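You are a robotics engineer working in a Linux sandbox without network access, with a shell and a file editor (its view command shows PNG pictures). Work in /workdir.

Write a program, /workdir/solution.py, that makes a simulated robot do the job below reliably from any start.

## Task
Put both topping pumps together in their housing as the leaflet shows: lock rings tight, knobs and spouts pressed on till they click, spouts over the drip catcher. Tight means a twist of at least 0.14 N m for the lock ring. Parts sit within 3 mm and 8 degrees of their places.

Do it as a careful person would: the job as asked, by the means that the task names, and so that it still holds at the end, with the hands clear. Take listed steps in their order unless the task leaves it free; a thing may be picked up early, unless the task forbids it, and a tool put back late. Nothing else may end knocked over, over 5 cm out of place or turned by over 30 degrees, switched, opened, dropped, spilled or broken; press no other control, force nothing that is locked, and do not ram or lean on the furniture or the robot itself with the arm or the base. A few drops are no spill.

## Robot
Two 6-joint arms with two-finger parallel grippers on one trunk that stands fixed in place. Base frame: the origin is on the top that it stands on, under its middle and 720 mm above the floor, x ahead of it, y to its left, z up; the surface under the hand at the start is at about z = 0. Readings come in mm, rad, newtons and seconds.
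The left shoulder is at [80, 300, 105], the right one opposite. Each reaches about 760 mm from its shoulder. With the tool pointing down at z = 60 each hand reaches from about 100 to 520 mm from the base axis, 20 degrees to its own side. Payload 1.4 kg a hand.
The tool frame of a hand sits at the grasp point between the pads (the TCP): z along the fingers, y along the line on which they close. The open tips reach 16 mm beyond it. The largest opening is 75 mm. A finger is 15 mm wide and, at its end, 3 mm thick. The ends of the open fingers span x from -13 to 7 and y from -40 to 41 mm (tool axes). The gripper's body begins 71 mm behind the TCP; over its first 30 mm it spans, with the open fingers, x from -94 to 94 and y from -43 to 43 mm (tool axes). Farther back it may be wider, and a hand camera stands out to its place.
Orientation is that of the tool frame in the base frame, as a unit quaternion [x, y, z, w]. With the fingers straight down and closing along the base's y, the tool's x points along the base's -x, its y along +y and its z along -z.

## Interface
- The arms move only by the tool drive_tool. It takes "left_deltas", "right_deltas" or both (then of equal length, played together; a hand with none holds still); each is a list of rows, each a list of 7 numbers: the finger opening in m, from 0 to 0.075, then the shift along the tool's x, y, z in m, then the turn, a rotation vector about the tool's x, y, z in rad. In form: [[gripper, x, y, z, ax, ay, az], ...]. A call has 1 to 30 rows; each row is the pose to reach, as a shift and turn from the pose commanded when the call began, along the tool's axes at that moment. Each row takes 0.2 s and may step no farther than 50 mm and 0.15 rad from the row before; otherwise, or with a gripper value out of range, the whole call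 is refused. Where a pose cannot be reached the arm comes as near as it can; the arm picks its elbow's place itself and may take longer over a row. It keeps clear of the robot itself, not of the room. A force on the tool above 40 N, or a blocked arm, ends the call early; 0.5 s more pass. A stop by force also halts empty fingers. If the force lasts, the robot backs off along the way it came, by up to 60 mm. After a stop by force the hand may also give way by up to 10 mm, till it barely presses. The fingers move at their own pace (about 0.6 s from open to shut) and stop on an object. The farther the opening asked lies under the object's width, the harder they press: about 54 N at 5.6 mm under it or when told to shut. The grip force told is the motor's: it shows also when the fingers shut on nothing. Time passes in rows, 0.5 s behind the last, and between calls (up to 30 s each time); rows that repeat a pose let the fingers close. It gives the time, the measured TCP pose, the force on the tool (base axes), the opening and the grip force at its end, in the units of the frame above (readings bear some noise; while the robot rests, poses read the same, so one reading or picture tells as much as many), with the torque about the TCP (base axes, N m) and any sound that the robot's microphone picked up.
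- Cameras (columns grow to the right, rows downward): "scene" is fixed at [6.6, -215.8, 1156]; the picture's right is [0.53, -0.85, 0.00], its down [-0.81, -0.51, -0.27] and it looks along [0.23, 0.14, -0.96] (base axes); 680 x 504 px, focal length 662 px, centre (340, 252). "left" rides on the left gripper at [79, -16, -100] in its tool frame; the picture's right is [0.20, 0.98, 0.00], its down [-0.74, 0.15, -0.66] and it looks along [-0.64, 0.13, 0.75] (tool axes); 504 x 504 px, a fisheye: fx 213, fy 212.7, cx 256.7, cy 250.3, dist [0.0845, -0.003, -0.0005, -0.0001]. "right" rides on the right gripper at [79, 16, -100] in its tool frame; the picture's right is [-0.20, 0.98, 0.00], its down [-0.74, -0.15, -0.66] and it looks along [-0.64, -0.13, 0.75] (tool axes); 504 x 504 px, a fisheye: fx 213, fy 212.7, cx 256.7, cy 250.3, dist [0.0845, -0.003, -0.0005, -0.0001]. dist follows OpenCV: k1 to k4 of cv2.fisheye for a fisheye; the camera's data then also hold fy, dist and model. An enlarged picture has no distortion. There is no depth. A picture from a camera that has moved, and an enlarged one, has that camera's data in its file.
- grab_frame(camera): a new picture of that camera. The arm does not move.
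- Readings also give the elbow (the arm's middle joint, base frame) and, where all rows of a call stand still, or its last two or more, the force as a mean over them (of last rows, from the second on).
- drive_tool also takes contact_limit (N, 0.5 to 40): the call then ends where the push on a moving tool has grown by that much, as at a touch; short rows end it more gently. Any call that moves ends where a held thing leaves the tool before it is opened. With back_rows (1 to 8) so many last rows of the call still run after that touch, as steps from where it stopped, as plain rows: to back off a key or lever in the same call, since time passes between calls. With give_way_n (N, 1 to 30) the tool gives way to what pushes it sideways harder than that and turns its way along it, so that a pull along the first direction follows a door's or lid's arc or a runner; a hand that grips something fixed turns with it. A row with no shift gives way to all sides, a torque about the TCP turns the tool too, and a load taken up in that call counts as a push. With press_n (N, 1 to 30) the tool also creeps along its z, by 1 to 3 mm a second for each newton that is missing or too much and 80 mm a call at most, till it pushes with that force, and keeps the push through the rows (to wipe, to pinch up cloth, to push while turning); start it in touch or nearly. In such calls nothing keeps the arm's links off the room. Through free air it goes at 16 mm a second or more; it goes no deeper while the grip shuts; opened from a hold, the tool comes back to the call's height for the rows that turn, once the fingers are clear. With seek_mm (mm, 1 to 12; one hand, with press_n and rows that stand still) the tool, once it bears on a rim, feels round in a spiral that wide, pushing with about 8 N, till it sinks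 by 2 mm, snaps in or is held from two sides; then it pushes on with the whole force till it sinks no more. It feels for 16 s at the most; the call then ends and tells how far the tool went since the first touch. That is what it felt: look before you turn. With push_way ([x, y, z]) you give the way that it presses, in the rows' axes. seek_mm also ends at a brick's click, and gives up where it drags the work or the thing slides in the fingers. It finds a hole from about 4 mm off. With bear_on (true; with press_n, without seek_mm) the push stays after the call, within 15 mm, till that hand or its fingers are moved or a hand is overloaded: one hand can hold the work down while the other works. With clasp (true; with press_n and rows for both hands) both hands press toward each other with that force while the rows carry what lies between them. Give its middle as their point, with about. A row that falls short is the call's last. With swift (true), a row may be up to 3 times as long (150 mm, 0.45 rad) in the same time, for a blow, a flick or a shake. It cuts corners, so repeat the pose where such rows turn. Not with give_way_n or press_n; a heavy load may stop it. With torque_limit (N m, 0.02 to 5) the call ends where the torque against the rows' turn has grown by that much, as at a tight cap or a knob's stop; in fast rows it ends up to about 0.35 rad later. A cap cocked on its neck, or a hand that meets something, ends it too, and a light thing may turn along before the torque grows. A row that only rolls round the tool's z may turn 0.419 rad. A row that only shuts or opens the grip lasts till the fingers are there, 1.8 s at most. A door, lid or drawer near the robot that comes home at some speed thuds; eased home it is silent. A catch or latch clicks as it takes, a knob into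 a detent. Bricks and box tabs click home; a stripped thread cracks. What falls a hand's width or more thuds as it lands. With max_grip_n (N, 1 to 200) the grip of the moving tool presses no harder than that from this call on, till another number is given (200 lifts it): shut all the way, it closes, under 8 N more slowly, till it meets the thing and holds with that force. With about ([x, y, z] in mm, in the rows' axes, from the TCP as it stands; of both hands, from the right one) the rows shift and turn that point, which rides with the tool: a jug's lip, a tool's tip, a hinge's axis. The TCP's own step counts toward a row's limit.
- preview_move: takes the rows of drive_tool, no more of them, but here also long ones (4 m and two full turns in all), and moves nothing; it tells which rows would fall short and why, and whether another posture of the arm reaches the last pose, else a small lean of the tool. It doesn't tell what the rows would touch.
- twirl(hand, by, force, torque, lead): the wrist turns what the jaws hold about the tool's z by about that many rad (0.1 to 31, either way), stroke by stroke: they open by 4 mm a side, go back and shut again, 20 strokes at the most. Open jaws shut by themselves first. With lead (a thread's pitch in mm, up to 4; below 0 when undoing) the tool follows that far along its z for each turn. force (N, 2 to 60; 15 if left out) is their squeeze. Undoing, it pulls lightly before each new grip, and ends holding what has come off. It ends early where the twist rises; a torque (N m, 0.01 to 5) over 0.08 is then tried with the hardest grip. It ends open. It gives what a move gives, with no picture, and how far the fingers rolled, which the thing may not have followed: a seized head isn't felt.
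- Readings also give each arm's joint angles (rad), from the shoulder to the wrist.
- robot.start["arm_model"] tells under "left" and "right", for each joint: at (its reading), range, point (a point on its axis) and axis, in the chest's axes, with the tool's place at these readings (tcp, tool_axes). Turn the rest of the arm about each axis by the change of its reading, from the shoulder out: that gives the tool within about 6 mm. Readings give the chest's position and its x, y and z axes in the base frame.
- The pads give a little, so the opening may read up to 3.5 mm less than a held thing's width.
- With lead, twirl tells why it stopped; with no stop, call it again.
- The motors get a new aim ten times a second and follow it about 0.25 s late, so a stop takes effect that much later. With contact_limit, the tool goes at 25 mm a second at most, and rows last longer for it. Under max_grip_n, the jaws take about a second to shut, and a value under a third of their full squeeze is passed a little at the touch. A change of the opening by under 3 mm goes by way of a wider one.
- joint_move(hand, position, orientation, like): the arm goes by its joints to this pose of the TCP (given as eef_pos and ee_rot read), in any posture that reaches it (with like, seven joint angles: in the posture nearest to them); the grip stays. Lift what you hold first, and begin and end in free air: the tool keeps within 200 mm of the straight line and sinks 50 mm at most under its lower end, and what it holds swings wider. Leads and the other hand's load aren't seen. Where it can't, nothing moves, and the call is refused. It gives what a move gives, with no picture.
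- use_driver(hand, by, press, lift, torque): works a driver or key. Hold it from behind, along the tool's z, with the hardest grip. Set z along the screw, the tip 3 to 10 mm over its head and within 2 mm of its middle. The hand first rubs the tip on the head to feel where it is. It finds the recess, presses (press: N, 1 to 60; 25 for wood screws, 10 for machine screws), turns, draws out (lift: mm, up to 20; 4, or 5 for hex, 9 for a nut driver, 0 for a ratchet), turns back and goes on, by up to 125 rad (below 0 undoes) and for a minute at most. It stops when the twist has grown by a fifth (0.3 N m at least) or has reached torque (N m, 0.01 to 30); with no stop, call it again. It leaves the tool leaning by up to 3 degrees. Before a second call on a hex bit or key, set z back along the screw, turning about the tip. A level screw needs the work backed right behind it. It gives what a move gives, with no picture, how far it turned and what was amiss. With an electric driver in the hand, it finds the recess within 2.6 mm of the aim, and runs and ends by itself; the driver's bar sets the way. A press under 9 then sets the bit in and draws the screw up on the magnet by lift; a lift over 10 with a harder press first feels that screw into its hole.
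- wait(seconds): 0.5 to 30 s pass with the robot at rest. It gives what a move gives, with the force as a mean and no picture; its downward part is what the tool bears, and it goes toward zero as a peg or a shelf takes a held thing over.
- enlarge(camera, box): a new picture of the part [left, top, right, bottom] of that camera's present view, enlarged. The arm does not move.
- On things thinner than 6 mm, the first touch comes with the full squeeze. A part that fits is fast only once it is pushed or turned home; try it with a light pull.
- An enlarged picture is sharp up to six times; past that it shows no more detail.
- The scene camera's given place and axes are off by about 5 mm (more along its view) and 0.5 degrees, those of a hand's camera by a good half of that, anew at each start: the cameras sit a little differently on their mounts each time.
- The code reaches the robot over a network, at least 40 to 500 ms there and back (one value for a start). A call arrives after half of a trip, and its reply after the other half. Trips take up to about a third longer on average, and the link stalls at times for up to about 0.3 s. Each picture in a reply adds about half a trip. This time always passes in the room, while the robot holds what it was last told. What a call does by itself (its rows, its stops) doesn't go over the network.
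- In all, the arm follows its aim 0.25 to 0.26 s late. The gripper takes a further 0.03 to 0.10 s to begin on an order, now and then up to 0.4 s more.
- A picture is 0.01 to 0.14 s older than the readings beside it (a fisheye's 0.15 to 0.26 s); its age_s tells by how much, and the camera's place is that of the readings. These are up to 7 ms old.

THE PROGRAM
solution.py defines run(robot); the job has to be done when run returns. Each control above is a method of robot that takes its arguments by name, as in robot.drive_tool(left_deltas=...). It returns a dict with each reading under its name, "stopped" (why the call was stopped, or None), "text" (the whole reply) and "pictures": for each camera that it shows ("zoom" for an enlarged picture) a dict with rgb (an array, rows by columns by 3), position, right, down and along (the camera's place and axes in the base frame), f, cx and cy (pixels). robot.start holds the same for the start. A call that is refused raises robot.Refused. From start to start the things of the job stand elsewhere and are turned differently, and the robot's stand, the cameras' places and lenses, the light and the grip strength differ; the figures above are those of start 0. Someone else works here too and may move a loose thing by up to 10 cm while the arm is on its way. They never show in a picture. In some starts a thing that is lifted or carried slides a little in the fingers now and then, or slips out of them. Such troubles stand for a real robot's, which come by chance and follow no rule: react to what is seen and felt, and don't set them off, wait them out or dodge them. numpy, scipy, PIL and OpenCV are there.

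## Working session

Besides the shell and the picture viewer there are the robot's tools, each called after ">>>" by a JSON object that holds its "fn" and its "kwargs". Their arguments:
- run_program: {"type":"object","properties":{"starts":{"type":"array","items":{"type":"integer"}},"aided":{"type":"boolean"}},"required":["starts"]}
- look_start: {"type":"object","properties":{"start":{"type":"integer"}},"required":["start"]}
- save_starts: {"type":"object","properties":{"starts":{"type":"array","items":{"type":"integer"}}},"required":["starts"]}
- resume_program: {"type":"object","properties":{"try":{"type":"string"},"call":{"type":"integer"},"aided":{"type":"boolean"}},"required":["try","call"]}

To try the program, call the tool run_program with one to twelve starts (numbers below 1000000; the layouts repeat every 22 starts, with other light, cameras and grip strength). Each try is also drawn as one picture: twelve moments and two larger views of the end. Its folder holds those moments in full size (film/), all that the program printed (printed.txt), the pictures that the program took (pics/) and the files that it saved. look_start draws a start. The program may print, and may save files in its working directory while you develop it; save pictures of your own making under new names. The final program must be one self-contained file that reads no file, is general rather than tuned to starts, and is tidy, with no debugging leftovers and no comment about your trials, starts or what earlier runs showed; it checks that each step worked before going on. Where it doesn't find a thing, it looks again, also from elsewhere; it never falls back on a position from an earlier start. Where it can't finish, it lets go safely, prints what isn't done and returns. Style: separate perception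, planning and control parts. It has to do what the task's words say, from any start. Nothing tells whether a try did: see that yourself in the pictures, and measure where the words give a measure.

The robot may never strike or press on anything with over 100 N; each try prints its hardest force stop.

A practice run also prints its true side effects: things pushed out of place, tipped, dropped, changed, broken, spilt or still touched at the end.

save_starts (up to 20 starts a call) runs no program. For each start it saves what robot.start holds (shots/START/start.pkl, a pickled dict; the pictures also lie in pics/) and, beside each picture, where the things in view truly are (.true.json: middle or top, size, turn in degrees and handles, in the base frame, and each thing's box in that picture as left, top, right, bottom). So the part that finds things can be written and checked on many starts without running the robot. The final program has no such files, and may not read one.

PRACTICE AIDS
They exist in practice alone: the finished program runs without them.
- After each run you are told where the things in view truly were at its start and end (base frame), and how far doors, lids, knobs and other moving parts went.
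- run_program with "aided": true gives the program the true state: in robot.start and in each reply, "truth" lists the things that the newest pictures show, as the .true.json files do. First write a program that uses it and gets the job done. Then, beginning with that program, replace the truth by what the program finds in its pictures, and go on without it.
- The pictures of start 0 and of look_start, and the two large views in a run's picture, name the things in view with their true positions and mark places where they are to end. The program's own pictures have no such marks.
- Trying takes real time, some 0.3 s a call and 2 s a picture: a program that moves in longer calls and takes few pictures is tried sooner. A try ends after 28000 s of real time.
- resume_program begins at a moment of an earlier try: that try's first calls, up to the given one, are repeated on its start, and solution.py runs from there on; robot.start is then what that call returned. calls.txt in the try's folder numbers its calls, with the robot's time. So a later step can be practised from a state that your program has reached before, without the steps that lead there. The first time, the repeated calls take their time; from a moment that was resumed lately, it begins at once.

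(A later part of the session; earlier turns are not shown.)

```bash
cd /workdir; cat src/0_models.py
```

```text
"""Puts two topping pumps together in their housing.

The file has five parts:
  MODELS      rigid motions, the arms' kinematics and the shapes of the things
  PERCEPTION  a small network finds marks (corners, tips, mouths) in each picture; one adjustment over
              all pictures places the things and calibrates the cameras and the arms
  PLANNING    grasps, set-downs for a new grip, and paths that keep clear of everything
  CONTROL     the calls to the robot
  TASK        the leaflet's steps, each one checked before the next
The network's weights stand at the end. Lengths are in mm and angles in rad.
"""
import base64
import heapq
import lzma
from dataclasses import dataclass, field
from functools import cache

import cv2
import numpy as np
from scipy.linalg import block_diag
from scipy.spatial.transform import Rotation

# ======================================================================================================
# MODELS
# ======================================================================================================

inv, norm, PI = np.linalg.inv, np.linalg.norm, np.pi
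X, Y, Z = 0, 1, 2
UP = np.array([0.0, 0.0, 1.0])


def unit(v):
    return v / (norm(v, axis=-1, keepdims=True) + 1e-12)


def rigid(rotation=np.eye(3), position=(0, 0, 0)):
    """A 4 x 4 pose, or a stack of them."""
    rotation, position = np.asarray(rotation), np.asarray(position)
    pose = np.zeros(np.broadcast_shapes(rotation.shape[:-2], position.shape[:-1]) + (4, 4))
    pose[..., :3, :3], pose[..., :3, 3], pose[..., 3, 3] = rotation, position, 1
    return pose


def shift(x=0.0, y=0.0, z=0.0):
    return rigid(position=np.stack(np.broadcast_arrays(x, y, z), -1))


def turn(axis, angle):
    pose = rigid(position=np.zeros(np.shape(angle) + (3,)))
    i, j = (axis + 1) % 3, (axis + 2) % 3
    pose[..., i, i] = pose[..., j, j] = np.cos(angle)
    pose[..., j, i], pose[..., i, j] = np.sin(angle), -np.sin(angle)
    return pose


def to_pose(step):
    """The pose for a shift and a rotation vector, six numbers in all."""
    return rigid(Rotation.from_rotvec(step[..., 3:]).as_matrix(), step[..., :3])


def to_step(pose):
    return np.concatenate([pose[..., :3, 3], Rotation.from_matrix(pose[..., :3, :3]).as_rotvec()], -1)


def nudged(pose, step):
    """The pose after a step in base axes, turning about its own origin."""
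    return rigid(to_pose(step)[..., :3, :3] @ pose[:3, :3], pose[:3, 3] + step[..., :3])


def step_between(start, end):
    """The step for which nudged(start, step) is end."""
    return to_step(rigid(end[..., :3, :3] @ start[:3, :3].T, end[..., :3, 3] - start[:3, 3]))


def carry(pose, points):
    """Points (n x 3) taken through a pose, or through each of a stack."""
    return points @ np.swapaxes(pose[..., :3, :3], -1, -2) + pose[..., None, :3, 3]


def levelling(direction):
    """The shortest turn that brings a direction upright."""
    axis = np.cross(direction, UP) + [1e-9, 0, 0]
    return to_pose(np.r_[0, 0, 0, axis / norm(axis) * np.arctan2(norm(axis), direction[Z])])


def lean(pose):
    """The angle between a pose's z and the vertical."""
    return np.arccos(np.clip(pose[..., Z, Z], -1, 1))


# ---- The arms

HANDS = ("left", "right")
OTHER = {"left": "right", "right": "left"}
MIRROR = {"left": -1, "right": 1}
SHOULDER = {"left": np.array([60, 300, 105.1]), "right": np.array([60, -300, 105.1])}
LINKS = [(Y, (20, 0, 0)), (Y, (0, 0, 264)), (Y, (-60, 0, 245)), (X, (0, 0, 74)), (Z, (0, 0, 0))]
WRIST_TO_TCP = np.array([44, 0, 166.35])
JOINT_RANGE = {"left": np.array([[-3.02, -1.536, 0.035, -1.536, -1.536, -2.059],
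                                 [2.58, 2.059, 3.054, 1.536, 1.536, 2.059]]),
               "right": np.array([[-2.58, -1.536, 0.035, -1.536, -1.536, -2.059],
                                  [3.02, 2.059, 3.054, 1.536, 1.536, 2.059]])}
JOINT_AXES = [Z] + [axis for axis, _ in LINKS]
JOINT_STIFFNESS = np.array([80, 80, 80, 10, 10, 10]) * 1e3   # N mm per rad
FULL_OPENING = 75.0


def mirrored(hand, joints):
    """Joint angles of the right arm, or their mirror image for the left one."""
    side = MIRROR[hand]
    return np.asarray(joints, float) * [side, 1, 1, 1, side, side]


def link_poses(hand, joints, flaws=np.eye(4)):
    """The poses of the six links and of the tool; flaws tell how each sits amiss on the one before."""
    seats = rigid(position=[SHOULDER[hand], *(offset for _, offset in LINKS), WRIST_TO_TCP]) @ flaws
    poses = [np.eye(4)]
    for i, axis in enumerate(JOINT_AXES):
        poses.append(poses[-1] @ seats[..., i, :, :] @ turn(axis, joints[..., i]))
    return poses[1:] + [poses[-1] @ seats[..., 6, :, :]]


def tool_pose(hand, joints):
    return link_poses(hand, joints)[-1]


def joint_give(hand, joints, force):
    """How far the soft joints give under a force at the TCP."""
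    *links, tool = link_poses(hand, joints)
    return np.stack([np.cross(link[..., :3, axis], (tool - link)[..., :3, 3]) @ force
                     for link, axis in zip(links, JOINT_AXES)], -1) / JOINT_STIFFNESS


def solve_joints(hand, tool):
    """Joint angles for tool poses, with the elbow up; NaN beyond reach."""
    wrist = tool[..., :3, 3] - tool[..., :3, :3] @ WRIST_TO_TCP - SHOULDER[hand]
    swing = np.arctan2(wrist[..., Y], wrist[..., X])
    local = turn(Z, -swing) @ tool
    pitch = np.arctan2(local[..., X, Z], local[..., Z, Z]) % (2 * PI)
    out = np.hypot(wrist[..., X], wrist[..., Y]) - 20 - 74 * np.sin(pitch)
    up = wrist[..., Z] - 74 * np.cos(pitch)
    upper, fore = 264, np.hypot(245, 60)
    with np.errstate(invalid="ignore"):
        bend = np.arccos((out ** 2 + up ** 2 - upper ** 2 - fore ** 2) / (2 * upper * fore))
    shoulder = np.arctan2(out, up) - np.arctan2(fore * np.sin(bend), upper + fore * np.cos(bend))
    elbow = bend + np.arctan2(60, 245)
    return np.stack([swing, shoulder, elbow, pitch - shoulder - elbow, np.arcsin(np.clip(-local[..., Y, Z], -1, 1)),
                     np.arctan2(local[..., Y, X], local[..., Y, Y])], -1)


def joint_room(hand, joints):
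    """How far the tightest joint is from the end of its range; below zero where it is out of reach."""
    low, high = JOINT_RANGE[hand]
    return np.nan_to_num(np.minimum(joints - low, high - joints).min(-1), nan=-1)


# ---- The things. Each has its origin at its foot and z up; the front (tray, socket, nozzle) is at -y.

def block(x0, x1, y0, y1, z0, z1, rounding=0.0):
    """A solid: its middle, its half sizes and the radius of its upright edges."""
    return [(x0 + x1) / 2, (y0 + y1) / 2, (z0 + z1) / 2, abs(x1 - x0) / 2, (y1 - y0) / 2, (z1 - z0) / 2, rounding]


def post(radius, z0, z1, x=0.0, y=0.0):
    return block(x - radius, x + radius, y - radius, y + radius, z0, z1, radius)


def tub(x, y, height, wall):
    """The floor and the walls of an open box."""
    return ([block(-x, x, -y, y, 0, wall, 3.5), block(2 - x, x - 2, y - wall, y, 0, height),
             block(2 - x, x - 2, -y, wall - y, 0, height)]
            + [block(side * x, side * (x - wall), 2 - y, y - 2, 0, height) for side in (-1, 1)])


def solid_distance(points, solids):
    """The distance from each point to the nearest of these solids; below zero inside."""
    solids = solids.astype("f4")[..., None]
    x, y, z = (abs(points[:, i].astype("f4") - solids[:, i]) - solids[:, 3 + i] for i in (X, Y, Z))

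    def corner(a, b):
        return np.sqrt(np.maximum(a, 0) ** 2 + np.maximum(b, 0) ** 2) + np.minimum(np.maximum(a, b), 0)

    return corner(corner(x + solids[:, 6], y + solids[:, 6]) - solids[:, 6], z).min(0)


def corners(name, x, ys, z):
    return [(name, (side * x, y, z)) for side in (-1, 1) for y in ys]


MARKS = ["ball", "spring end", "rod tip", "piston", "ring top", "ring foot", "brown cap", "knob foot", "red cap",
         "stub", "collar", "first bend", "second bend", "nozzle", "neck", "socket", "barrel foot", "lid front",
         "lid back", "jar rim", "jar foot", "catcher corner", "outer corner", "inner corner", "tray corner",
         "brown label", "red label", "board corner", "cup", "ball seat", "spring peg", "plunger seat", "spout seat",
         "spout rest", "step 1", "step 4", "step 7", "step 10", "plan view", "fingertip"]


class Shape:
    """A kind of thing: the marks seen on it, its solids, and the directions that are up when it rests.

    symmetry tells how many turns about z look alike (0: all). A flat thing never leaves the table's plane."""

    def __init__(self, count, marks, solids, rests=((0, 0, 1),), symmetry=1, flat=False):
        self.count, self.symmetry, self.flat = count, symmetry, flat
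        self.mark_ids = np.array([MARKS.index(name) for name, _ in marks])
        self.marks = np.array([point for _, point in marks], float)
        self.solids = np.array(solids, float)
        self.rests = unit(np.array(rests, float))
        around = turn(Z, (np.arange(16) + 0.01) * PI / 8)[:, :2, X]
        self.hull = np.vstack([s[:3] + np.c_[np.sign(around) * (s[3:5] - s[6]) + around * s[6], np.full(16, z)]
                               for s in self.solids for z in (-s[5], s[5])])
        self.middle = (self.hull.min(0) + self.hull.max(0)) / 2
        self.radius = norm(self.hull - self.middle, axis=1).max()

    def nearest_rest(self, pose):
        """The resting direction that is most nearly up at this pose, in base axes."""
        rests = self.rests
        if self.symmetry == 0:
            rests = carry(turn(Z, np.arctan2(pose[Z, Y], pose[Z, X])), rests)
        rests = rests @ pose[:3, :3].T
        return rests[rests[:, Z].argmax()]


def board_shape(side):
    holders = [("cup", -48, 91, 22, 30), ("ball seat", -88, -112, 9, 12), ("spring peg", -34, -112, 8, 24),
               ("plunger seat", 26, -112, 18, 13), ("spout seat", 88, -48, 10, 20), ("spout rest", 88, -110, 13, 43)]
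    return Shape(1, corners("board corner", 109, (-139, 139), 7.5) + [(n, (side * x, y, z)) for n, x, y, _, z in holders],
                 [block(-110, 110, -140, 140, 0, 8)] + [post(r, 8, z + 1, side * x, y) for _, x, y, r, z in holders],
                 flat=True)


def knob_shape(cap):
    return Shape(1, [(cap, (0, 0, 26)), ("knob foot", (0, 0, 0))], [post(9, 0, 12), post(18, 12, 25)],
                 rests=[(0, 0, 1), (1, 0, 0), (0, 0, -1)], symmetry=0)


SHAPES = {
    "housing": Shape(1, corners("outer corner", 100, (-33.7, 99), 82) + corners("inner corner", 82.2, (-24, 88.9), 82)
                     + corners("tray corner", 100, (-99,), 10.7)
                     + [("brown label", (-51.9, -34, 57.1)), ("red label", (51.9, -34, 57.1))],
                     [block(-100, 100, -33.7, 99, 0, 82), block(-100, 100, -99, -33.7, 0, 10.7)], flat=True),
    "left board": board_shape(-1),
    "right board": board_shape(1),
    "leaflet": Shape(1, [("step 1", (-201.4, 76, 236.9)), ("step 4", (201.4, 76, 236.9)), ("step 7", (2, 19.8, 159.6)),
                         ("step 10", (-99.3, -37.2, 81.4)), ("plan view", (103.4, -35.5, 83.7))],
                     [block(-212, 212, -97 + z * 0.728, 100, 0, z + 12) for z in range(0, 265, 12)], flat=True),
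    "jar": Shape(2, corners("jar rim", 27.3, (-53.3, 53.3), 100) + corners("jar foot", 27.5, (-53.7, 53.7), 0.5),
                 tub(29, 55, 100, 2.2), rests=[(0, 0, 1), (1, 0, 0), (-1, 0, 0)], symmetry=2),
    "body": Shape(2, [("neck", (0, 0, 114)), ("socket", (0, -54.3, 102)), ("barrel foot", (0, 0, 0))]
                  + corners("lid front", 31, (-73.1,), 90.5) + corners("lid back", 31, (41,), 90.5),
                  [post(16.7, 0, 114), block(-31, 31, -73.1, 41, 88, 90.5), block(-26, 26, -68, 36, 81, 88),
                   post(9.4, 90, 102, y=-54.3), block(-4.5, 4.5, -59, 0, 37, 81)]),
    "ball": Shape(2, [("ball", (0, 0, 8))], [post(5, 0, 16), post(8, 3, 13)], symmetry=0),
    "spring": Shape(2, [("spring end", (0, 0, 1)), ("spring end", (0, 0, 69))], [post(11.8, 0, 70)],
                    rests=[(0, 0, 1), (1, 0, 0)], symmetry=0),
    "plunger": Shape(2, [("rod tip", (0, 0, 84)), ("piston", (0, 0, 11.8))], [post(12.5, 0, 12), post(5, 12, 84)],
                     rests=[(0, 0, 1), (1, 0, -0.105)], symmetry=0),
    "ring": Shape(2, [("ring top", (0, 0, 17.6)), ("ring foot", (0, 0, 0))], [post(23.5, 0, 17.6)],
                  rests=[(0, 0, 1), (1, 0, 0), (0, 0, -1)], symmetry=0),
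    "brown knob": knob_shape("brown cap"),
    "red knob": knob_shape("red cap"),
    "spout": Shape(2, [("stub", (0, 0, 0)), ("collar", (0, 0, 17.6)), ("first bend", (0, 0, 48.3)),
                       ("second bend", (0, -62.1, 48.3)), ("nozzle", (0, -62.1, 29.2))],
                   [post(4.5, 0, 11), post(8.5, 10.6, 24.6), post(6, 24, 48), block(-6, 6, -63, 1, 42.3, 54.3),
                    post(6, 29.2, 48, y=-62.1)], rests=[(1, 0.01, -0.1), (-1, 0.01, -0.1)]),
    "catcher": Shape(1, corners("catcher corner", 88.3, (-24.3, 24.3), 19), tub(90, 26, 19, 2), symmetry=2),
}


@dataclass(eq=False)
class Thing:
    kind: str
    pose: np.ndarray
    since: int = 0               # the first picture that shows it where it is now
    belief: tuple = None         # (pose, spread): what is known of its place without pictures
    fitted: bool = False         # it has been put into the housing
    hand: str = None             # the hand that holds it
    in_hand: np.ndarray = None   # its pose in that hand's tool frame
    width: float = 0.0           # between the fingers that hold it
    failed_grasps: list = field(default_factory=list)

    @property
    def shape(self):
        return SHAPES[self.kind]

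    @property
    def middle(self):
        return self.pose[:3, :3] @ self.shape.middle + self.pose[:3, 3]
```

```bash
cd /workdir; sed -n 1,330p src/1_perception.py
```

```text
# ======================================================================================================
# PERCEPTION
# ======================================================================================================

class Detector:
    """A U-shaped network that finds the marks in a picture that is free of local stretch."""

    LAYERS = [(3, 12, 16), (3, 64, 32), (3, 32, 48), (1, 192, 64), (3, 64, 32), (3, 32, 64), (1, 256, 64),
              (3, 64, 48), (3, 48, 64), (1, 256, 48), (3, 48, 32), (3, 32, 48), (1, 48, 256), (3, 64, 48),
              (3, 48, 64), (1, 64, 256), (3, 64, 32), (3, 32, 64), (3, 64, 32), (3, 32, 64), (1, 64, 192),
              (3, 48, 32), (3, 32, 48), (1, 48, 96), (1, 96, len(MARKS)), (1, 96, 4 * len(MARKS))]

    def __init__(self):
        data, at, self.layers = lzma.decompress(base64.b64decode(WEIGHTS)), 0, []
        for size, inputs, outputs in self.LAYERS:
            count = size * size * inputs * outputs
            scale, bias = np.frombuffer(data, "<f4", 2 * outputs, at).reshape(2, -1)
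            weights = np.frombuffer(data, "i1", count, at + 8 * outputs).reshape(-1, outputs)
            self.layers.append((size, weights * scale, bias))
            at += 8 * outputs + count

    def features(self, rgb):
        layers = iter(self.layers)

        def linear(x):
            size, weights, bias = next(layers)
            h, w = x.shape[:2]
            if size == 3:
                padded = np.pad(x, ((1, 1), (1, 1), (0, 0)))
                x = np.lib.stride_tricks.sliding_window_view(padded, (3, 3, x.shape[2]))
            return (x.reshape(h * w, -1) @ weights + bias).reshape(h, w, -1)

        def layer(x):
            return np.maximum(linear(x), 0)

        def refine(x):
            return x + linear(layer(x / np.sqrt((x * x).mean(2, keepdims=True) + 0.05)))

        def fold(x):
            h, w = x.shape[0] // 2, x.shape[1] // 2
            return x.reshape(h, 2, w, -1).swapaxes(1, 2).reshape(h, w, -1)

        def unfold(x):
            h, w = x.shape[:2]
            return x.reshape(h, w, 2, -1).swapaxes(1, 2).reshape(2 * h, 2 * w, -1)

        fine = layer(layer(fold(layer(fold((np.sqrt(rgb.astype("f4") / 255 + 0.03) - 0.7) * 4)))))
        middle = refine(linear(fold(fine)))
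        coarse = refine(linear(fold(middle)))
        coarse = refine(coarse + unfold(linear(refine(linear(fold(coarse))))))
        middle = refine(refine(middle + unfold(linear(coarse))))
        fine = fine + unfold(linear(middle))
        features = layer(fine + linear(layer(fine)))
        return features, linear(features)

    def find(self, rgb):
        """For each mark seen: its number, pixel, pixel error, mm per pixel and likelihood."""
        features, heat = self.features(np.pad(rgb, ((0, -rgb.shape[0] % 32), (0, -rgb.shape[1] % 32), (0, 0)), "edge"))
        heat = 1 / (1 + np.exp(-heat.clip(-30, 30)))
        mass = heat[1:, 1:] + heat[1:, :-1] + heat[:-1, 1:] + heat[:-1, :-1]
        row, column, mark = np.nonzero((mass > 0.2) & (mass == cv2.dilate(mass, np.ones((3, 3)))))
        rows, columns = row[:, None] + [0, 0, 1, 1], column[:, None] + [0, 1, 0, 1]
        _, weights, bias = self.layers[-1]
        out = (features[rows, columns] @ weights + bias).reshape(-1, 4, len(MARKS), 4)[np.arange(len(mark)), :, mark]
        out[..., :2] += np.stack([columns, rows], -1)
        total = mass[row, column, mark]
        out = (out * heat[rows, columns, mark[:, None], None]).sum(1) / total[:, None]
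        return mark, out[:, :2] * 4 + 1.5, 0.05 + np.exp(out[:, 2]), np.exp(out[:, 3]), np.minimum(total, 1)


SIGHTING = np.dtype([("mark", int), ("view", int), ("origin", float, 3), ("ray", float, 3), ("blur", float),
                     ("range", float), ("trust", float)])


def camera_pose(picture):
    axes = np.array([picture["right"], picture["down"], picture["along"]]).T
    return rigid(Rotation.from_matrix(axes).as_matrix(), picture["position"])


def lens_radius(picture, angle):
    """How far from the picture's centre, in focal lengths, a ray at this angle to the axis lands."""
    if picture.get("model") == "fisheye":
        return angle * (1 + sum(k * angle ** (2 * i + 2) for i, k in enumerate(picture["dist"])))
    return np.tan(np.minimum(angle, 1.5))


def lens(picture):
    return np.array([picture["f"], picture.get("fy", picture["f"])]), np.array([picture["cx"], picture["cy"]]) - 0.5


def pixels_of(picture, points):
    focal, centre = lens(picture)
    angle = np.arctan2(norm(points[..., :2], axis=-1), points[..., Z])
    return centre + focal * unit(points[..., :2]) * lens_radius(picture, angle)[..., None]


def rays_of(picture, pixels):
    focal, centre = lens(picture)
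    plane, angles = (pixels - centre) / focal, np.linspace(0, 1.5, 1500)
    angle = np.interp(norm(plane, axis=-1), lens_radius(picture, angles), angles)[..., None]
    return np.concatenate([unit(plane) * np.sin(angle), np.cos(angle)], -1)


def in_picture(picture, points, border=0):
    pixels = pixels_of(picture, points)
    inside = (pixels > border) & (pixels < np.array(picture["rgb"].shape[1::-1]) - 1 - border)
    return inside.all(-1) & (unit(points)[..., Z] > 0.45 + border / 250)


def unstretched(picture):
    """The picture as a stereographic fisheye would show it, so that a ball is round everywhere."""
    if picture.get("model") == "fisheye":
        return picture
    height, width = picture["rgb"].shape[:2]
    out = dict(picture, model="fisheye", dist=[1 / 12, 1 / 120])
    outline = pixels_of(out, rays_of(picture, np.mgrid[0:width:9j, 0:height:9j].reshape(2, -1).T))
    out["cx"], out["cy"] = [picture["cx"], picture["cy"]] - outline.min(0)
    grid = np.stack(np.meshgrid(*[np.arange(int(n)) for n in np.ptp(outline, axis=0)]), -1)
    out["rgb"] = cv2.remap(picture["rgb"], pixels_of(picture, rays_of(out, grid)).astype("f4"), None,
                           cv2.INTER_CUBIC, borderMode=cv2.BORDER_REPLICATE)
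    return out


class View:
    """One picture: its marks as rays, and where the camera stood."""

    def __init__(self, number, camera, picture, detector, joints, opening):
        self.number, self.camera, self.picture = number, camera, picture
        self.joints, self.opening = joints, opening
        self.given = self.pose = camera_pose(picture)
        self.own = np.zeros(6)   # what the calibration leaves unexplained, in standard deviations
        self.matches = {}        # thing -> (its marks, their sightings)
        round_picture = unstretched(picture)
        mark, pixel, error, scale, trust = detector.find(round_picture["rgb"])
        seen = np.zeros(len(mark), SIGHTING)
        seen["mark"], seen["view"], seen["trust"], seen["ray"] = mark, number, trust, rays_of(round_picture, pixel)
        pixel_angle = (1 + seen["ray"][:, Z]) / 2 / picture["f"]
        seen["blur"], seen["range"] = 1.6 * error * pixel_angle / np.sqrt(trust), scale / pixel_angle
        self.seen = seen[in_picture(picture, seen["ray"], 4)]

    def sightings(self, of=None):
        """In base axes: the marks that no thing accounts for, and those of the given one."""
        free = np.ones(len(self.seen), bool)
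        for thing, (_, sightings) in self.matches.items():
            free[sightings] = thing is of
        return placed(self.seen[free], self.pose)

    def covers(self, point):
        return in_picture(self.picture, carry(inv(self.pose), point[None]), 15)[0]


def placed(sightings, pose):
    sightings = sightings.copy()
    sightings["origin"], sightings["ray"] = carry(pose, sightings["origin"]), sightings["ray"] @ pose[:3, :3].T
    return sightings


def agreement(points, sightings, slack):
    """From 0 to 1: how well each point lies on its sighting's ray, at the distance that its size suggests."""
    offset = points - sightings["origin"]
    along = np.maximum((offset * sightings["ray"]).sum(-1), 1)
    aside = ((offset ** 2).sum(-1) - along ** 2) / (slack ** 2 + (2 * sightings["blur"] * along) ** 2)
    return np.exp(-0.5 * aside - 0.5 * (np.log(along / sightings["range"]) / 0.3) ** 4)


def lever(offsets):
    """How points at these offsets move under a small step of their frame (n x 3 x 6)."""
    return np.concatenate([np.broadcast_to(np.eye(3), (len(offsets), 3, 3)), np.cross(offsets[:, None], np.eye(3))], -1)


def ray_errors(points, sightings, slack=0.0):
    """The matrices that weigh a point's distance from its ray, less for strays, and those distances."""
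    offset, ray = points - sightings["origin"], sightings["ray"]
    spread = np.sqrt((sightings["blur"] * norm(offset, axis=1)) ** 2 + 0.25 ** 2 + slack ** 2)
    weigh = (np.eye(3) - ray[:, :, None] * ray[:, None]) / spread[:, None, None]
    weigh /= np.sqrt(1 + ((weigh @ offset[..., None]) ** 2).sum(1, keepdims=True) / 5)
    return weigh, (weigh @ offset[..., None])[..., 0]


def best_pairs(points, marks, sightings, slack):
    """Points and sightings that are each other's best match, and how well they agree."""
    if not len(sightings) or not len(points):
        return np.zeros(0, int), np.zeros(0, int), np.zeros(0)
    table = agreement(points[:, None], sightings, slack) * (marks[:, None] == sightings["mark"])
    i, j = np.nonzero((table > 0.05) & (table == table.max(0)) & (table == table.max(1, keepdims=True)))
    return i, j, table[i, j]


def fit_pose(shape, pose, sightings, prior, slacks=(8, 8, 5, 3, 2, 1.5, 1.5)):
    """Fits a thing to sightings, with prior(pose) giving further equations. Gives the pose and its support."""
    sightings = sightings[np.isin(sightings["mark"], shape.mark_ids)]
    by_view = [sightings[sightings["view"] == view] for view in np.unique(sightings["view"])]
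    support = 0.0
    for slack in slacks:
        points, (rows, values), support = carry(pose, shape.marks), prior(pose), 0.0
        for seen in by_view:
            i, j, agree = best_pairs(points, shape.mark_ids, seen, slack)
            weigh, error = ray_errors(points[i], seen[j], (slack - 1.5) / 3)
            rows = np.vstack([rows, (weigh @ lever(points[i] - pose[:3, 3])).reshape(-1, 6)])
            values = np.r_[values, -error.ravel()]
            support += agree @ seen["trust"][j]
        pose = nudged(pose, np.linalg.solve(rows.T @ rows + np.diag([1e-3] * 3 + [2] * 3), rows.T @ values))
    return pose, support


def near_to(expected, spread):
    """The prior that a pose lies within the given spreads of the expected one."""
    return lambda pose: (np.diag(1 / np.array(spread)), step_between(pose, expected) / spread)


def gripped(tool, in_hand):
    """The prior of a held part: it sits in the fingers as before, unless it is clearly seen to have slid."""
    def prior(pose):
        implied = pose @ inv(in_hand)
        error = to_step(inv(tool) @ implied)
        rows = np.kron(np.eye(2), tool[:3, :3].T) @ np.vstack([lever((implied - pose)[None, :3, 3])[0], np.eye(6)[3:]])
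        spread = np.hypot([2, 1, 2, 0.015, 0.03, 0.02], error / 2)
        return rows / spread[:, None], -error / spread
    return prior


class SceneCamera:
    """How the fixed camera differs from its given place."""
    SPREAD = np.array([8, 8, 12, 0.012, 0.012, 0.012])

    def __init__(self):
        self.values = np.zeros(6)

    def pose(self, view, values, own):
        return view.given @ to_pose((values + 0.002 * own) * self.SPREAD)


class HandCamera:
    """How an arm and its camera differ from their readings."""
    SPREAD = np.array([[0.02, 0.02, 0.02, 0.04, 0.04, 0.04],       # each joint's zero,
                       [0.01, 0.01, 0.01, 0.01, 0.01, 0.01],       # the error that grows with its angle,
                       [0.0, 0.1, 0.1, 0.1, 0.1, 0.1],             # and its sag;
                       [3, 3, 3, 0.007, 0.007, 0.007],             # the seats of the camera,
                       [5, 5, 4, 0.006, 0.006, 0.006]]             # of the shoulder,
                      + [[0.5] * 3 + [0.002] * 3] * 6)             # and of the other links and the tool
    PLAY = np.array([0.0015, 0.0015, 0.0015, 0.003, 0.003, 0.003])
    MIDDLE = np.array([0, 0.3, 1.5, 1.0, 0, 0])

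    def __init__(self, hand, mount):
        self.hand, self.given_mount, self.values = hand, mount, np.zeros(self.SPREAD.size)

    def errors(self, values):
        return values.reshape(values.shape[:-1] + (-1, 6)) * self.SPREAD

    @property
    def mount(self):
        return self.given_mount @ to_pose(self.errors(self.values)[3])

    def links(self, joints, values=None, own=0):
        """Where the links and the tool truly are at these readings."""
        errors = self.errors(self.values if values is None else values)
        zero, growth, sag = np.moveaxis(errors[..., :3, :], -2, 0)
        true = joints + zero + growth * (joints - self.MIDDLE) + sag * self.burden(joints) + own * self.PLAY
        flaws = to_pose(errors[..., 4:, :].reshape(-1, 6)).reshape(errors.shape[:-2] + (7, 4, 4))
        return link_poses(self.hand, true, flaws)

    @staticmethod
    def burden(joints):
        """The arm's own weight on each joint, to scale."""
        upper, fore, hand = np.moveaxis(np.cumsum(joints[..., 1:4], -1), -1, 0)
        wrist = np.sin(hand) * (0.5 + 0.5 * np.cos(joints[..., 4]))
        elbow = wrist + 3.5 * np.sin(fore - 0.24)
        return np.stack([0 * hand, (elbow + 6 * np.sin(upper)) / 80, elbow / 80, wrist / 10,
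                         0.05 * np.cos(hand) * np.sin(joints[..., 4]), 0 * hand], -1)

    def pose(self, view, values, own):
        return self.links(view.joints, values, own)[-1] @ self.given_mount @ to_pose(self.errors(values)[..., 3, :])

    def fingertip_equations(self, view):
        """What the fingertips in a view tell about the camera's seat."""
        tips = np.outer([-1, 1], [0, view.opening / 2 + 1.2, 0]) + [0, 0, 16]
        seen = placed(view.seen, self.mount)
        i, j, _ = best_pairs(tips, np.full(2, MARKS.index("fingertip")), seen, 3)
        weigh, error = ray_errors(tips[i], seen[j], 1)
        rows = np.zeros((3 * len(i),) + self.SPREAD.shape)
        slopes = -weigh @ lever(tips[i] - self.mount[:3, 3]) @ np.kron(np.eye(2), self.mount[:3, :3])
        rows[:, 3] = slopes.reshape(-1, 6) * self.SPREAD[3]
        return rows.reshape(-1, self.SPREAD.size), -error.ravel()

    def solve(self, tools):
        """The readings at which the tool truly has these poses."""
        joints = wanted = solve_joints(self.hand, tools)
        for _ in range(3):
            joints = joints + wanted - solve_joints(self.hand, self.links(joints)[-1])
        return joints


class Equations:
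    """Normal equations in the steps of several unknowns, each known by a key."""

    def __init__(self, sizes):
        self.sizes, total = dict(sizes), sum(sizes.values())
        self.normal, self.pull = np.zeros((total, total)), np.zeros(total)

    def columns(self, keys):
        ends = dict(zip(self.sizes, np.cumsum(list(self.sizes.values()))))
        return np.concatenate([np.arange(ends[key] - self.sizes[key], ends[key]) for key in keys])

    def extended(self, keys):
        """A copy with a further pose among its unknowns for each key."""
        other, n = Equations(self.sizes | dict.fromkeys(keys, 6)), len(self.pull)
        other.normal[:n, :n], other.pull[:n] = self.normal, self.pull
        return other

    def add(self, keys, rows, values):
        columns = self.columns(keys)
        self.normal[np.ix_(columns, columns)] += rows.T @ rows
        self.pull[columns] += rows.T @ values

    def eliminate(self, key):
        """Takes an unknown out, and keeps what it tells about the others."""
        gone, kept = self.columns([key]), self.columns([other for other in self.sizes if other is not key])
        tie = self.normal[np.ix_(gone, kept)]
        gain = np.linalg.solve(self.normal[np.ix_(gone, gone)] + 1e-4 * np.eye(6), tie).T
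        self.normal, self.pull = self.normal[np.ix_(kept, kept)] - gain @ tie, self.pull[kept] - gain @ self.pull[gone]
        self.normal = (self.normal + self.normal.T) / 2
        del self.sizes[key]


class World:
    """All that the pictures have shown: where the things are, and where the cameras and hands truly were."""

    def __init__(self, mounts):
        self.detector = Detector()
        self.cameras = {"scene": SceneCamera(), **{hand: HandCamera(hand, mounts[hand]) for hand in HANDS}}
```

```bash
cd /workdir; sed -n 331,622p src/1_perception.py
```

```text
        self.doubt = {name: np.eye(len(camera.values)) for name, camera in self.cameras.items()}
        self.memory = Equations({name: len(camera.values) for name, camera in self.cameras.items()})
        self.things, self.views, self.count = [], [], 0
        self.random = np.random.default_rng(0)

    def all(self, kind):
        return [thing for thing in self.things if thing.kind == kind]

    def missing(self):
        return [kind for kind, shape in SHAPES.items() if len(self.all(kind)) < shape.count]

    def add_view(self, camera, picture, joints=None, opening=None):
        view = View(self.count, camera, picture, self.detector, joints, opening)
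        self.count += 1
        self.views.append(view)
        self.register(view)
        return view

    def remember(self, keep=0):
        """Boils all but the newest views down to equations."""
        while len(self.views) > keep:
            view = self.views.pop(0)
            self.memory = self.memory.extended([view])
            self.add_equations(self.memory, view, 0.3)
            self.memory.eliminate(view)

    def loosen(self, thing, pose=None, spread=None, since=None):
        """The thing has moved, or may have: earlier pictures no longer hold it. Without a spread it rests."""
        self.memory.add([thing], *self.prior(thing)(thing.pose))
        self.memory.eliminate(thing)
        self.memory = self.memory.extended([thing])
        thing.pose = thing.pose if pose is None else pose
        thing.belief = spread and (thing.pose, spread)
        thing.since = self.count if since is None else since
        for view in self.views:
            view.matches.pop(thing, None)

    def forget(self, thing):
        self.loosen(thing)
        self.memory.eliminate(thing)
        self.things.remove(thing)

    def shelves(self):
        """The surfaces above the table that a part may lie on: each a pose and a solid."""
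        return ([(board.pose, board.shape.solids[0]) for board in self.all("left board") + self.all("right board")]
                + [(body.pose, body.shape.solids[1]) for body in self.all("body") if body.fitted])

    def floor(self, points):
        """The height of what is under each point."""
        height = np.zeros(points.shape[:-1])
        for pose, solid in self.shelves():
            over = (abs(carry(inv(pose), points)[..., :2] - solid[:2]) < solid[3:5]).all(-1)
            height[over] = pose[Z, 3] + solid[Z] + solid[3 + Z]
        return height

    def resting(self, shape):
        """The prior of a loose thing: it touches what is under it, and mostly rests in one of its usual ways."""
        def prior(pose):
            hull = carry(pose, shape.hull)
            foot = hull[hull[:, Z] < hull[:, Z].min() + 1]
            floors = self.floor(np.vstack([foot + (x, y, 0) for x in (-4, 4) for y in (-4, 4)])) * (not shape.flat)
            drops = floors - foot[:, Z].mean()
            rows = np.vstack([lever(foot - pose[:3, 3]).mean(0)[Z], np.eye(6)[3:5]])
            values = np.r_[drops[abs(drops).argmin()], np.cross(shape.nearest_rest(pose), UP)[:2]]
            tilt = 1e-4 if len(shape.marks) == 1 else np.hypot(0.008, norm(values[1:]) / 1.8)
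            spread = np.array([0.02, 1e-4, 1e-4] if shape.flat else [np.hypot(0.5, values[0] / 1.8), tilt, tilt])
            return rows / spread[:, None], values / spread
        return prior

    def prior(self, thing):
        return near_to(*thing.belief) if thing.belief else self.resting(thing.shape)

    def landmarks(self, view):
        """The marks of all things that stood still since this view: owners, numbers, kinds of mark, places."""
        things = [thing for thing in self.things if thing.since <= view.number and not thing.hand]
        return (np.array([thing for thing in things for _ in thing.shape.marks], object),
                np.array([i for thing in things for i in range(len(thing.shape.marks))], int),
                np.array([mark for thing in things for mark in thing.shape.mark_ids], int),
                np.vstack([carry(thing.pose, thing.shape.marks) for thing in things] + [np.zeros((0, 3))]))

    def locate(self, view):
        """Sets a view's pose from the calibration; gives its slopes by the shared and the view's own values."""
        camera = self.cameras[view.camera]
        values = np.r_[camera.values, view.own]
        values = np.vstack([values, values + 1e-4 * np.eye(len(values))])
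        poses = camera.pose(view, values[:, :-6], values[:, -6:])
        view.pose = poses[0]
        return step_between(poses[0], poses[1:]).T / 1e-4

    def register(self, view):
        """Matches a view's marks to the known things, however unsure the camera's pose still is."""
        view.own, view.matches = np.zeros(6), {}
        slopes = self.locate(view)
        doubt = slopes[:, :-6] @ self.doubt[view.camera] @ slopes[:, :-6].T + 2 * slopes[:, -6:] @ slopes[:, -6:].T
        doubt += np.diag([1] * 3 + [1e-5] * 3)
        _, _, marks, points = self.landmarks(view)
        seen = view.sightings()
        i, j = np.nonzero(marks[:, None] == seen["mark"])
        levers = lever(points[i] - view.pose[:3, 3])
        near = agreement(points[i], seen[j], 1.3 * np.sqrt(np.einsum("nij,jk,nik->n", levers, doubt, levers))) > 0.1
        points, seen, levers = points[i[near]], seen[j[near]], levers[near]
        if len(points) < 3:
            return
        weigh, error = ray_errors(points, seen, 1e3)
        rows = weigh @ levers
        normal, pull = 3e5 * np.swapaxes(rows, 1, 2) @ rows, 3e5 * np.einsum("nij,ni->nj", rows, error)
        picks = self.random.choice(len(points), (400, 3), p=seen["trust"] / seen["trust"].sum())
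        steps = np.linalg.solve(normal[picks].sum(1) + inv(doubt), pull[picks].sum(1)[..., None])[..., 0]
        steps[0] = 0
        poses = nudged(view.pose, steps)
        votes = agreement(carry(view.pose @ inv(poses), points), seen, 2.5) @ seen["trust"]
        view.pose = poses[np.argmax(votes - 0.1 * ((steps @ inv(doubt)) * steps).sum(1))]
        self.match(view, 3)
        view.own = np.linalg.lstsq(slopes[:, -6:], step_between(poses[0], view.pose))[0]

    def match(self, view, slack=1.5):
        owners, numbers, marks, points = self.landmarks(view)
        i, j, _ = best_pairs(points, marks, placed(view.seen, view.pose), slack)
        view.matches = {thing: (numbers[i][owners[i] == thing], j[owners[i] == thing])
                        for thing in dict.fromkeys(owners[i])}

    def adjust(self, rounds=3):
        """Bundle adjustment of the things, the calibration and each view, matching the marks anew each round."""
        for slack in np.linspace(1, 0, rounds):
            system = self.memory.extended(self.views)
            for name, camera in self.cameras.items():
                system.add([name], np.eye(len(camera.values)), -camera.values)
            for thing in self.things:
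                system.add([thing], np.diag([0.01] * 3 + [1] * 3), np.zeros(6))
                if not thing.hand:
                    system.add([thing], *self.prior(thing)(thing.pose))
            for view in self.views:
                self.add_equations(system, view, slack)
            doubt = inv(system.normal)
            step = doubt @ system.pull
            self.memory.pull -= self.memory.normal @ step[:len(self.memory.pull)]
            for name, camera in self.cameras.items():
                columns = system.columns([name])
                camera.values, self.doubt[name] = camera.values + step[columns], doubt[np.ix_(columns, columns)]
            for thing in self.things:
                thing.pose = nudged(thing.pose, step[system.columns([thing])])
            for view in self.views:
                view.own = view.own + step[system.columns([view])]
                self.locate(view)
                self.match(view, 1.5 + slack)

    def add_equations(self, system, view, slack):
        """A view's equations in its camera's values, its own, and the steps of the things that it shows."""
        system.add([view], np.eye(6), -view.own)
        if view.opening is not None:
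            system.add([view.camera], *self.cameras[view.camera].fingertip_equations(view))
        if not view.matches:
            return
        slopes = self.locate(view)
        points = [carry(thing.pose, thing.shape.marks[i]) for thing, (i, _) in view.matches.items()]
        seen = placed(view.seen[np.concatenate([j for _, j in view.matches.values()])], view.pose)
        weigh, error = ray_errors(np.vstack(points), seen, slack)
        by_thing = block_diag(*[lever(p - thing.pose[:3, 3]).reshape(-1, 6) for p, thing in zip(points, view.matches)])
        rows = np.concatenate([-lever(np.vstack(points) - view.pose[:3, 3]) @ slopes,
                               by_thing.reshape(len(seen), 3, -1)], -1)
        system.add([view.camera, view, *view.matches], (weigh @ rows).reshape(3 * len(seen), -1), -error.ravel())

    def propose(self, kind, sightings):
        """The best place for a resting thing of this kind among these sightings, and its support."""
        shape = SHAPES[kind]
        sightings = sightings[np.isin(sightings["mark"], shape.mark_ids)]
        best = None, 0.0
        if sightings["trust"].sum() < enough_support(shape):
            return best
        turns, odds = trial_turns(kind)
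        marks = carry(turns, shape.marks)
        heights = marks[..., Z] - carry(turns, shape.hull)[..., Z].min(1, keepdims=True)
        i, j = np.nonzero(shape.mark_ids[:, None] == sightings["mark"])
        groups = np.flatnonzero(np.diff(i, prepend=-1) | np.diff(sightings["view"][j], prepend=-1))
        seeds = sightings[sightings["ray"][:, Z] < -0.1]
        trials = []
        for seed in seeds[np.argsort(seeds["ray"][:, Z] - 3 * seeds["trust"])[:8]]:
            for level in {3.0, LID_LEVEL if self.floor(at_height(seed, np.array([LID_LEVEL + 10])))[0] > 50 else 3.0}:
                for k in np.flatnonzero(shape.mark_ids == seed["mark"]):
                    origins = at_height(seed, heights[:, k] + level) - marks[:, k]
                    agree = agreement(marks[:, i] + origins[:, None], sightings[j], 4 + shape.radius / 12)
                    votes = np.maximum.reduceat(agree * sightings["trust"][j], groups, axis=1).sum(1)
                    votes *= odds * on_table(origins)
                    trials.append((votes.max(), shift(*origins[votes.argmax()]) @ turns[votes.argmax()]))
        for votes, pose in sorted(trials, key=lambda trial: -trial[0])[:3]:
            if votes > 0.4 * enough_support(shape):
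                pose, support = fit_pose(shape, pose, sightings, self.resting(shape))
                if support > max(best[1] * 1.05, enough_support(shape)) and not self.occupied(shape, pose):
                    best = pose, support
        return best

    def occupied(self, shape, pose):
        """Whether a thing with this pose would lie within one of another kind."""
        middle = carry(pose, shape.middle[None])
        return any(solid_distance(carry(inv(other.pose), middle), other.shape.solids)[0] < (other.shape.radius < 80)
                   for other in self.things if other.shape is not shape and not (shape.flat or other.shape.flat))

    def discover(self, views, kinds=SHAPES):
        """Adds the things that are still missing, as far as these views show them."""
        for kind in kinds:
            while kind in self.missing():
                pose, _ = self.propose(kind, sightings_in(views))
                if pose is None:
                    break
                self.things.append(Thing(kind, pose, views[0].number))
                self.memory = self.memory.extended(self.things[-1:])
                for view in views:
                    self.match(view, 3)

    def revise(self, views):
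        """Follows the things that these views show somewhere else than before. Gives them."""
        moved = []
        for thing in self.things:
            if thing.fitted or thing.hand or not any(view.covers(thing.middle) for view in views):
                continue
            seen = sightings_in(views, thing)
            seen = seen[np.isin(seen["mark"], thing.shape.mark_ids)]
            seen = seen[norm(np.cross(thing.middle - seen["origin"], seen["ray"]), axis=1) < 130 + thing.shape.radius]
            to_beat = 1.5 * support_for(thing, views) + 0.3
            if seen["trust"].sum() < to_beat:
                continue
            pose, support = self.propose(thing.kind, seen)
            if support > to_beat and norm(carry(pose, thing.shape.middle[None]) - thing.middle) < 140:
                motion = pose @ inv(thing.pose)
                for part in self.things:
                    if part.fitted and thing.kind == "housing":
                        self.loosen(part, motion @ part.pose, SEATED, views[0].number)
                self.loosen(thing, pose, since=views[0].number)
                moved.append(thing)
                for view in views:
                    self.match(view, 3)
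        return moved

    def follow(self, part, views, prior):
        """Fits a part that is near where it is expected, though not on the table. Gives its support."""
        seen = sightings_in(views, part)
        near, near_support = fit_pose(part.shape, part.pose, seen, prior, (4, 4, 3, 2, 1.5, 1.5))
        far, far_support = fit_pose(part.shape, part.pose, seen, prior, (20, 20, 14, 10, 8, 5, 3, 2, 1.5, 1.5))
        part.pose = far if far_support > 1.3 * near_support + 0.5 else near
        for view in views:
            i, j, _ = best_pairs(carry(part.pose, part.shape.marks), part.shape.mark_ids, placed(view.seen, view.pose), 3)
            if part.hand:
                view.seen = np.delete(view.seen, j)
            self.match(view)
        return max(near_support, far_support)


LID_LEVEL = 113.0
SEATED = (1.5, 1.5, 1.0, 0.01, 0.01, 0.02)   # the spread of a fitted part about its place


def sightings_in(views, of=None):
    return np.concatenate([view.sightings(of) for view in views])


def support_for(thing, views):
    """About how many of its marks these views show where they should be."""
    support = 0.0
    for view in views:
        seen = view.sightings(thing)
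        _, j, agree = best_pairs(carry(thing.pose, thing.shape.marks), thing.shape.mark_ids, seen, 1.5)
        support += agree @ seen["trust"][j]
    return support


def at_height(sighting, heights):
    return sighting["origin"] + np.outer((heights - sighting["origin"][Z]) / sighting["ray"][Z], sighting["ray"])


def enough_support(shape):
    return min(0.65 * len(shape.marks), 2.2)


def on_table(points):
    return (points[..., X] > -150) & (points[..., X] < 700) & (abs(points[..., Y]) < 900)


@cache
def trial_turns(kind):
    """Orientations to try for a thing, and how much each is to be expected."""
    shape = SHAPES[kind]
    ups = list(shape.rests)
    if len(shape.marks) == 1:
        return np.eye(4)[None], np.ones(1)
    if not shape.flat:
        ups += [(turn(Z, side) @ turn(Y, tilt))[:3, Z] for tilt in (0.45, 0.9, 1.35, 1.8, 2.25)
                for side in np.arange(1 if shape.symmetry == 0 else 10) * PI / 5]
    turns = turn(Z, np.arange(24) * PI / 12) @ np.array([levelling(up) for up in ups])[:, None]
    odds = [0.65 if i >= len(shape.rests) else 1 if up[Z] == ups[0][Z] else 0.8 for i, up in enumerate(ups)]
    return turns.reshape(-1, 4, 4), np.repeat(odds, 24)
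```

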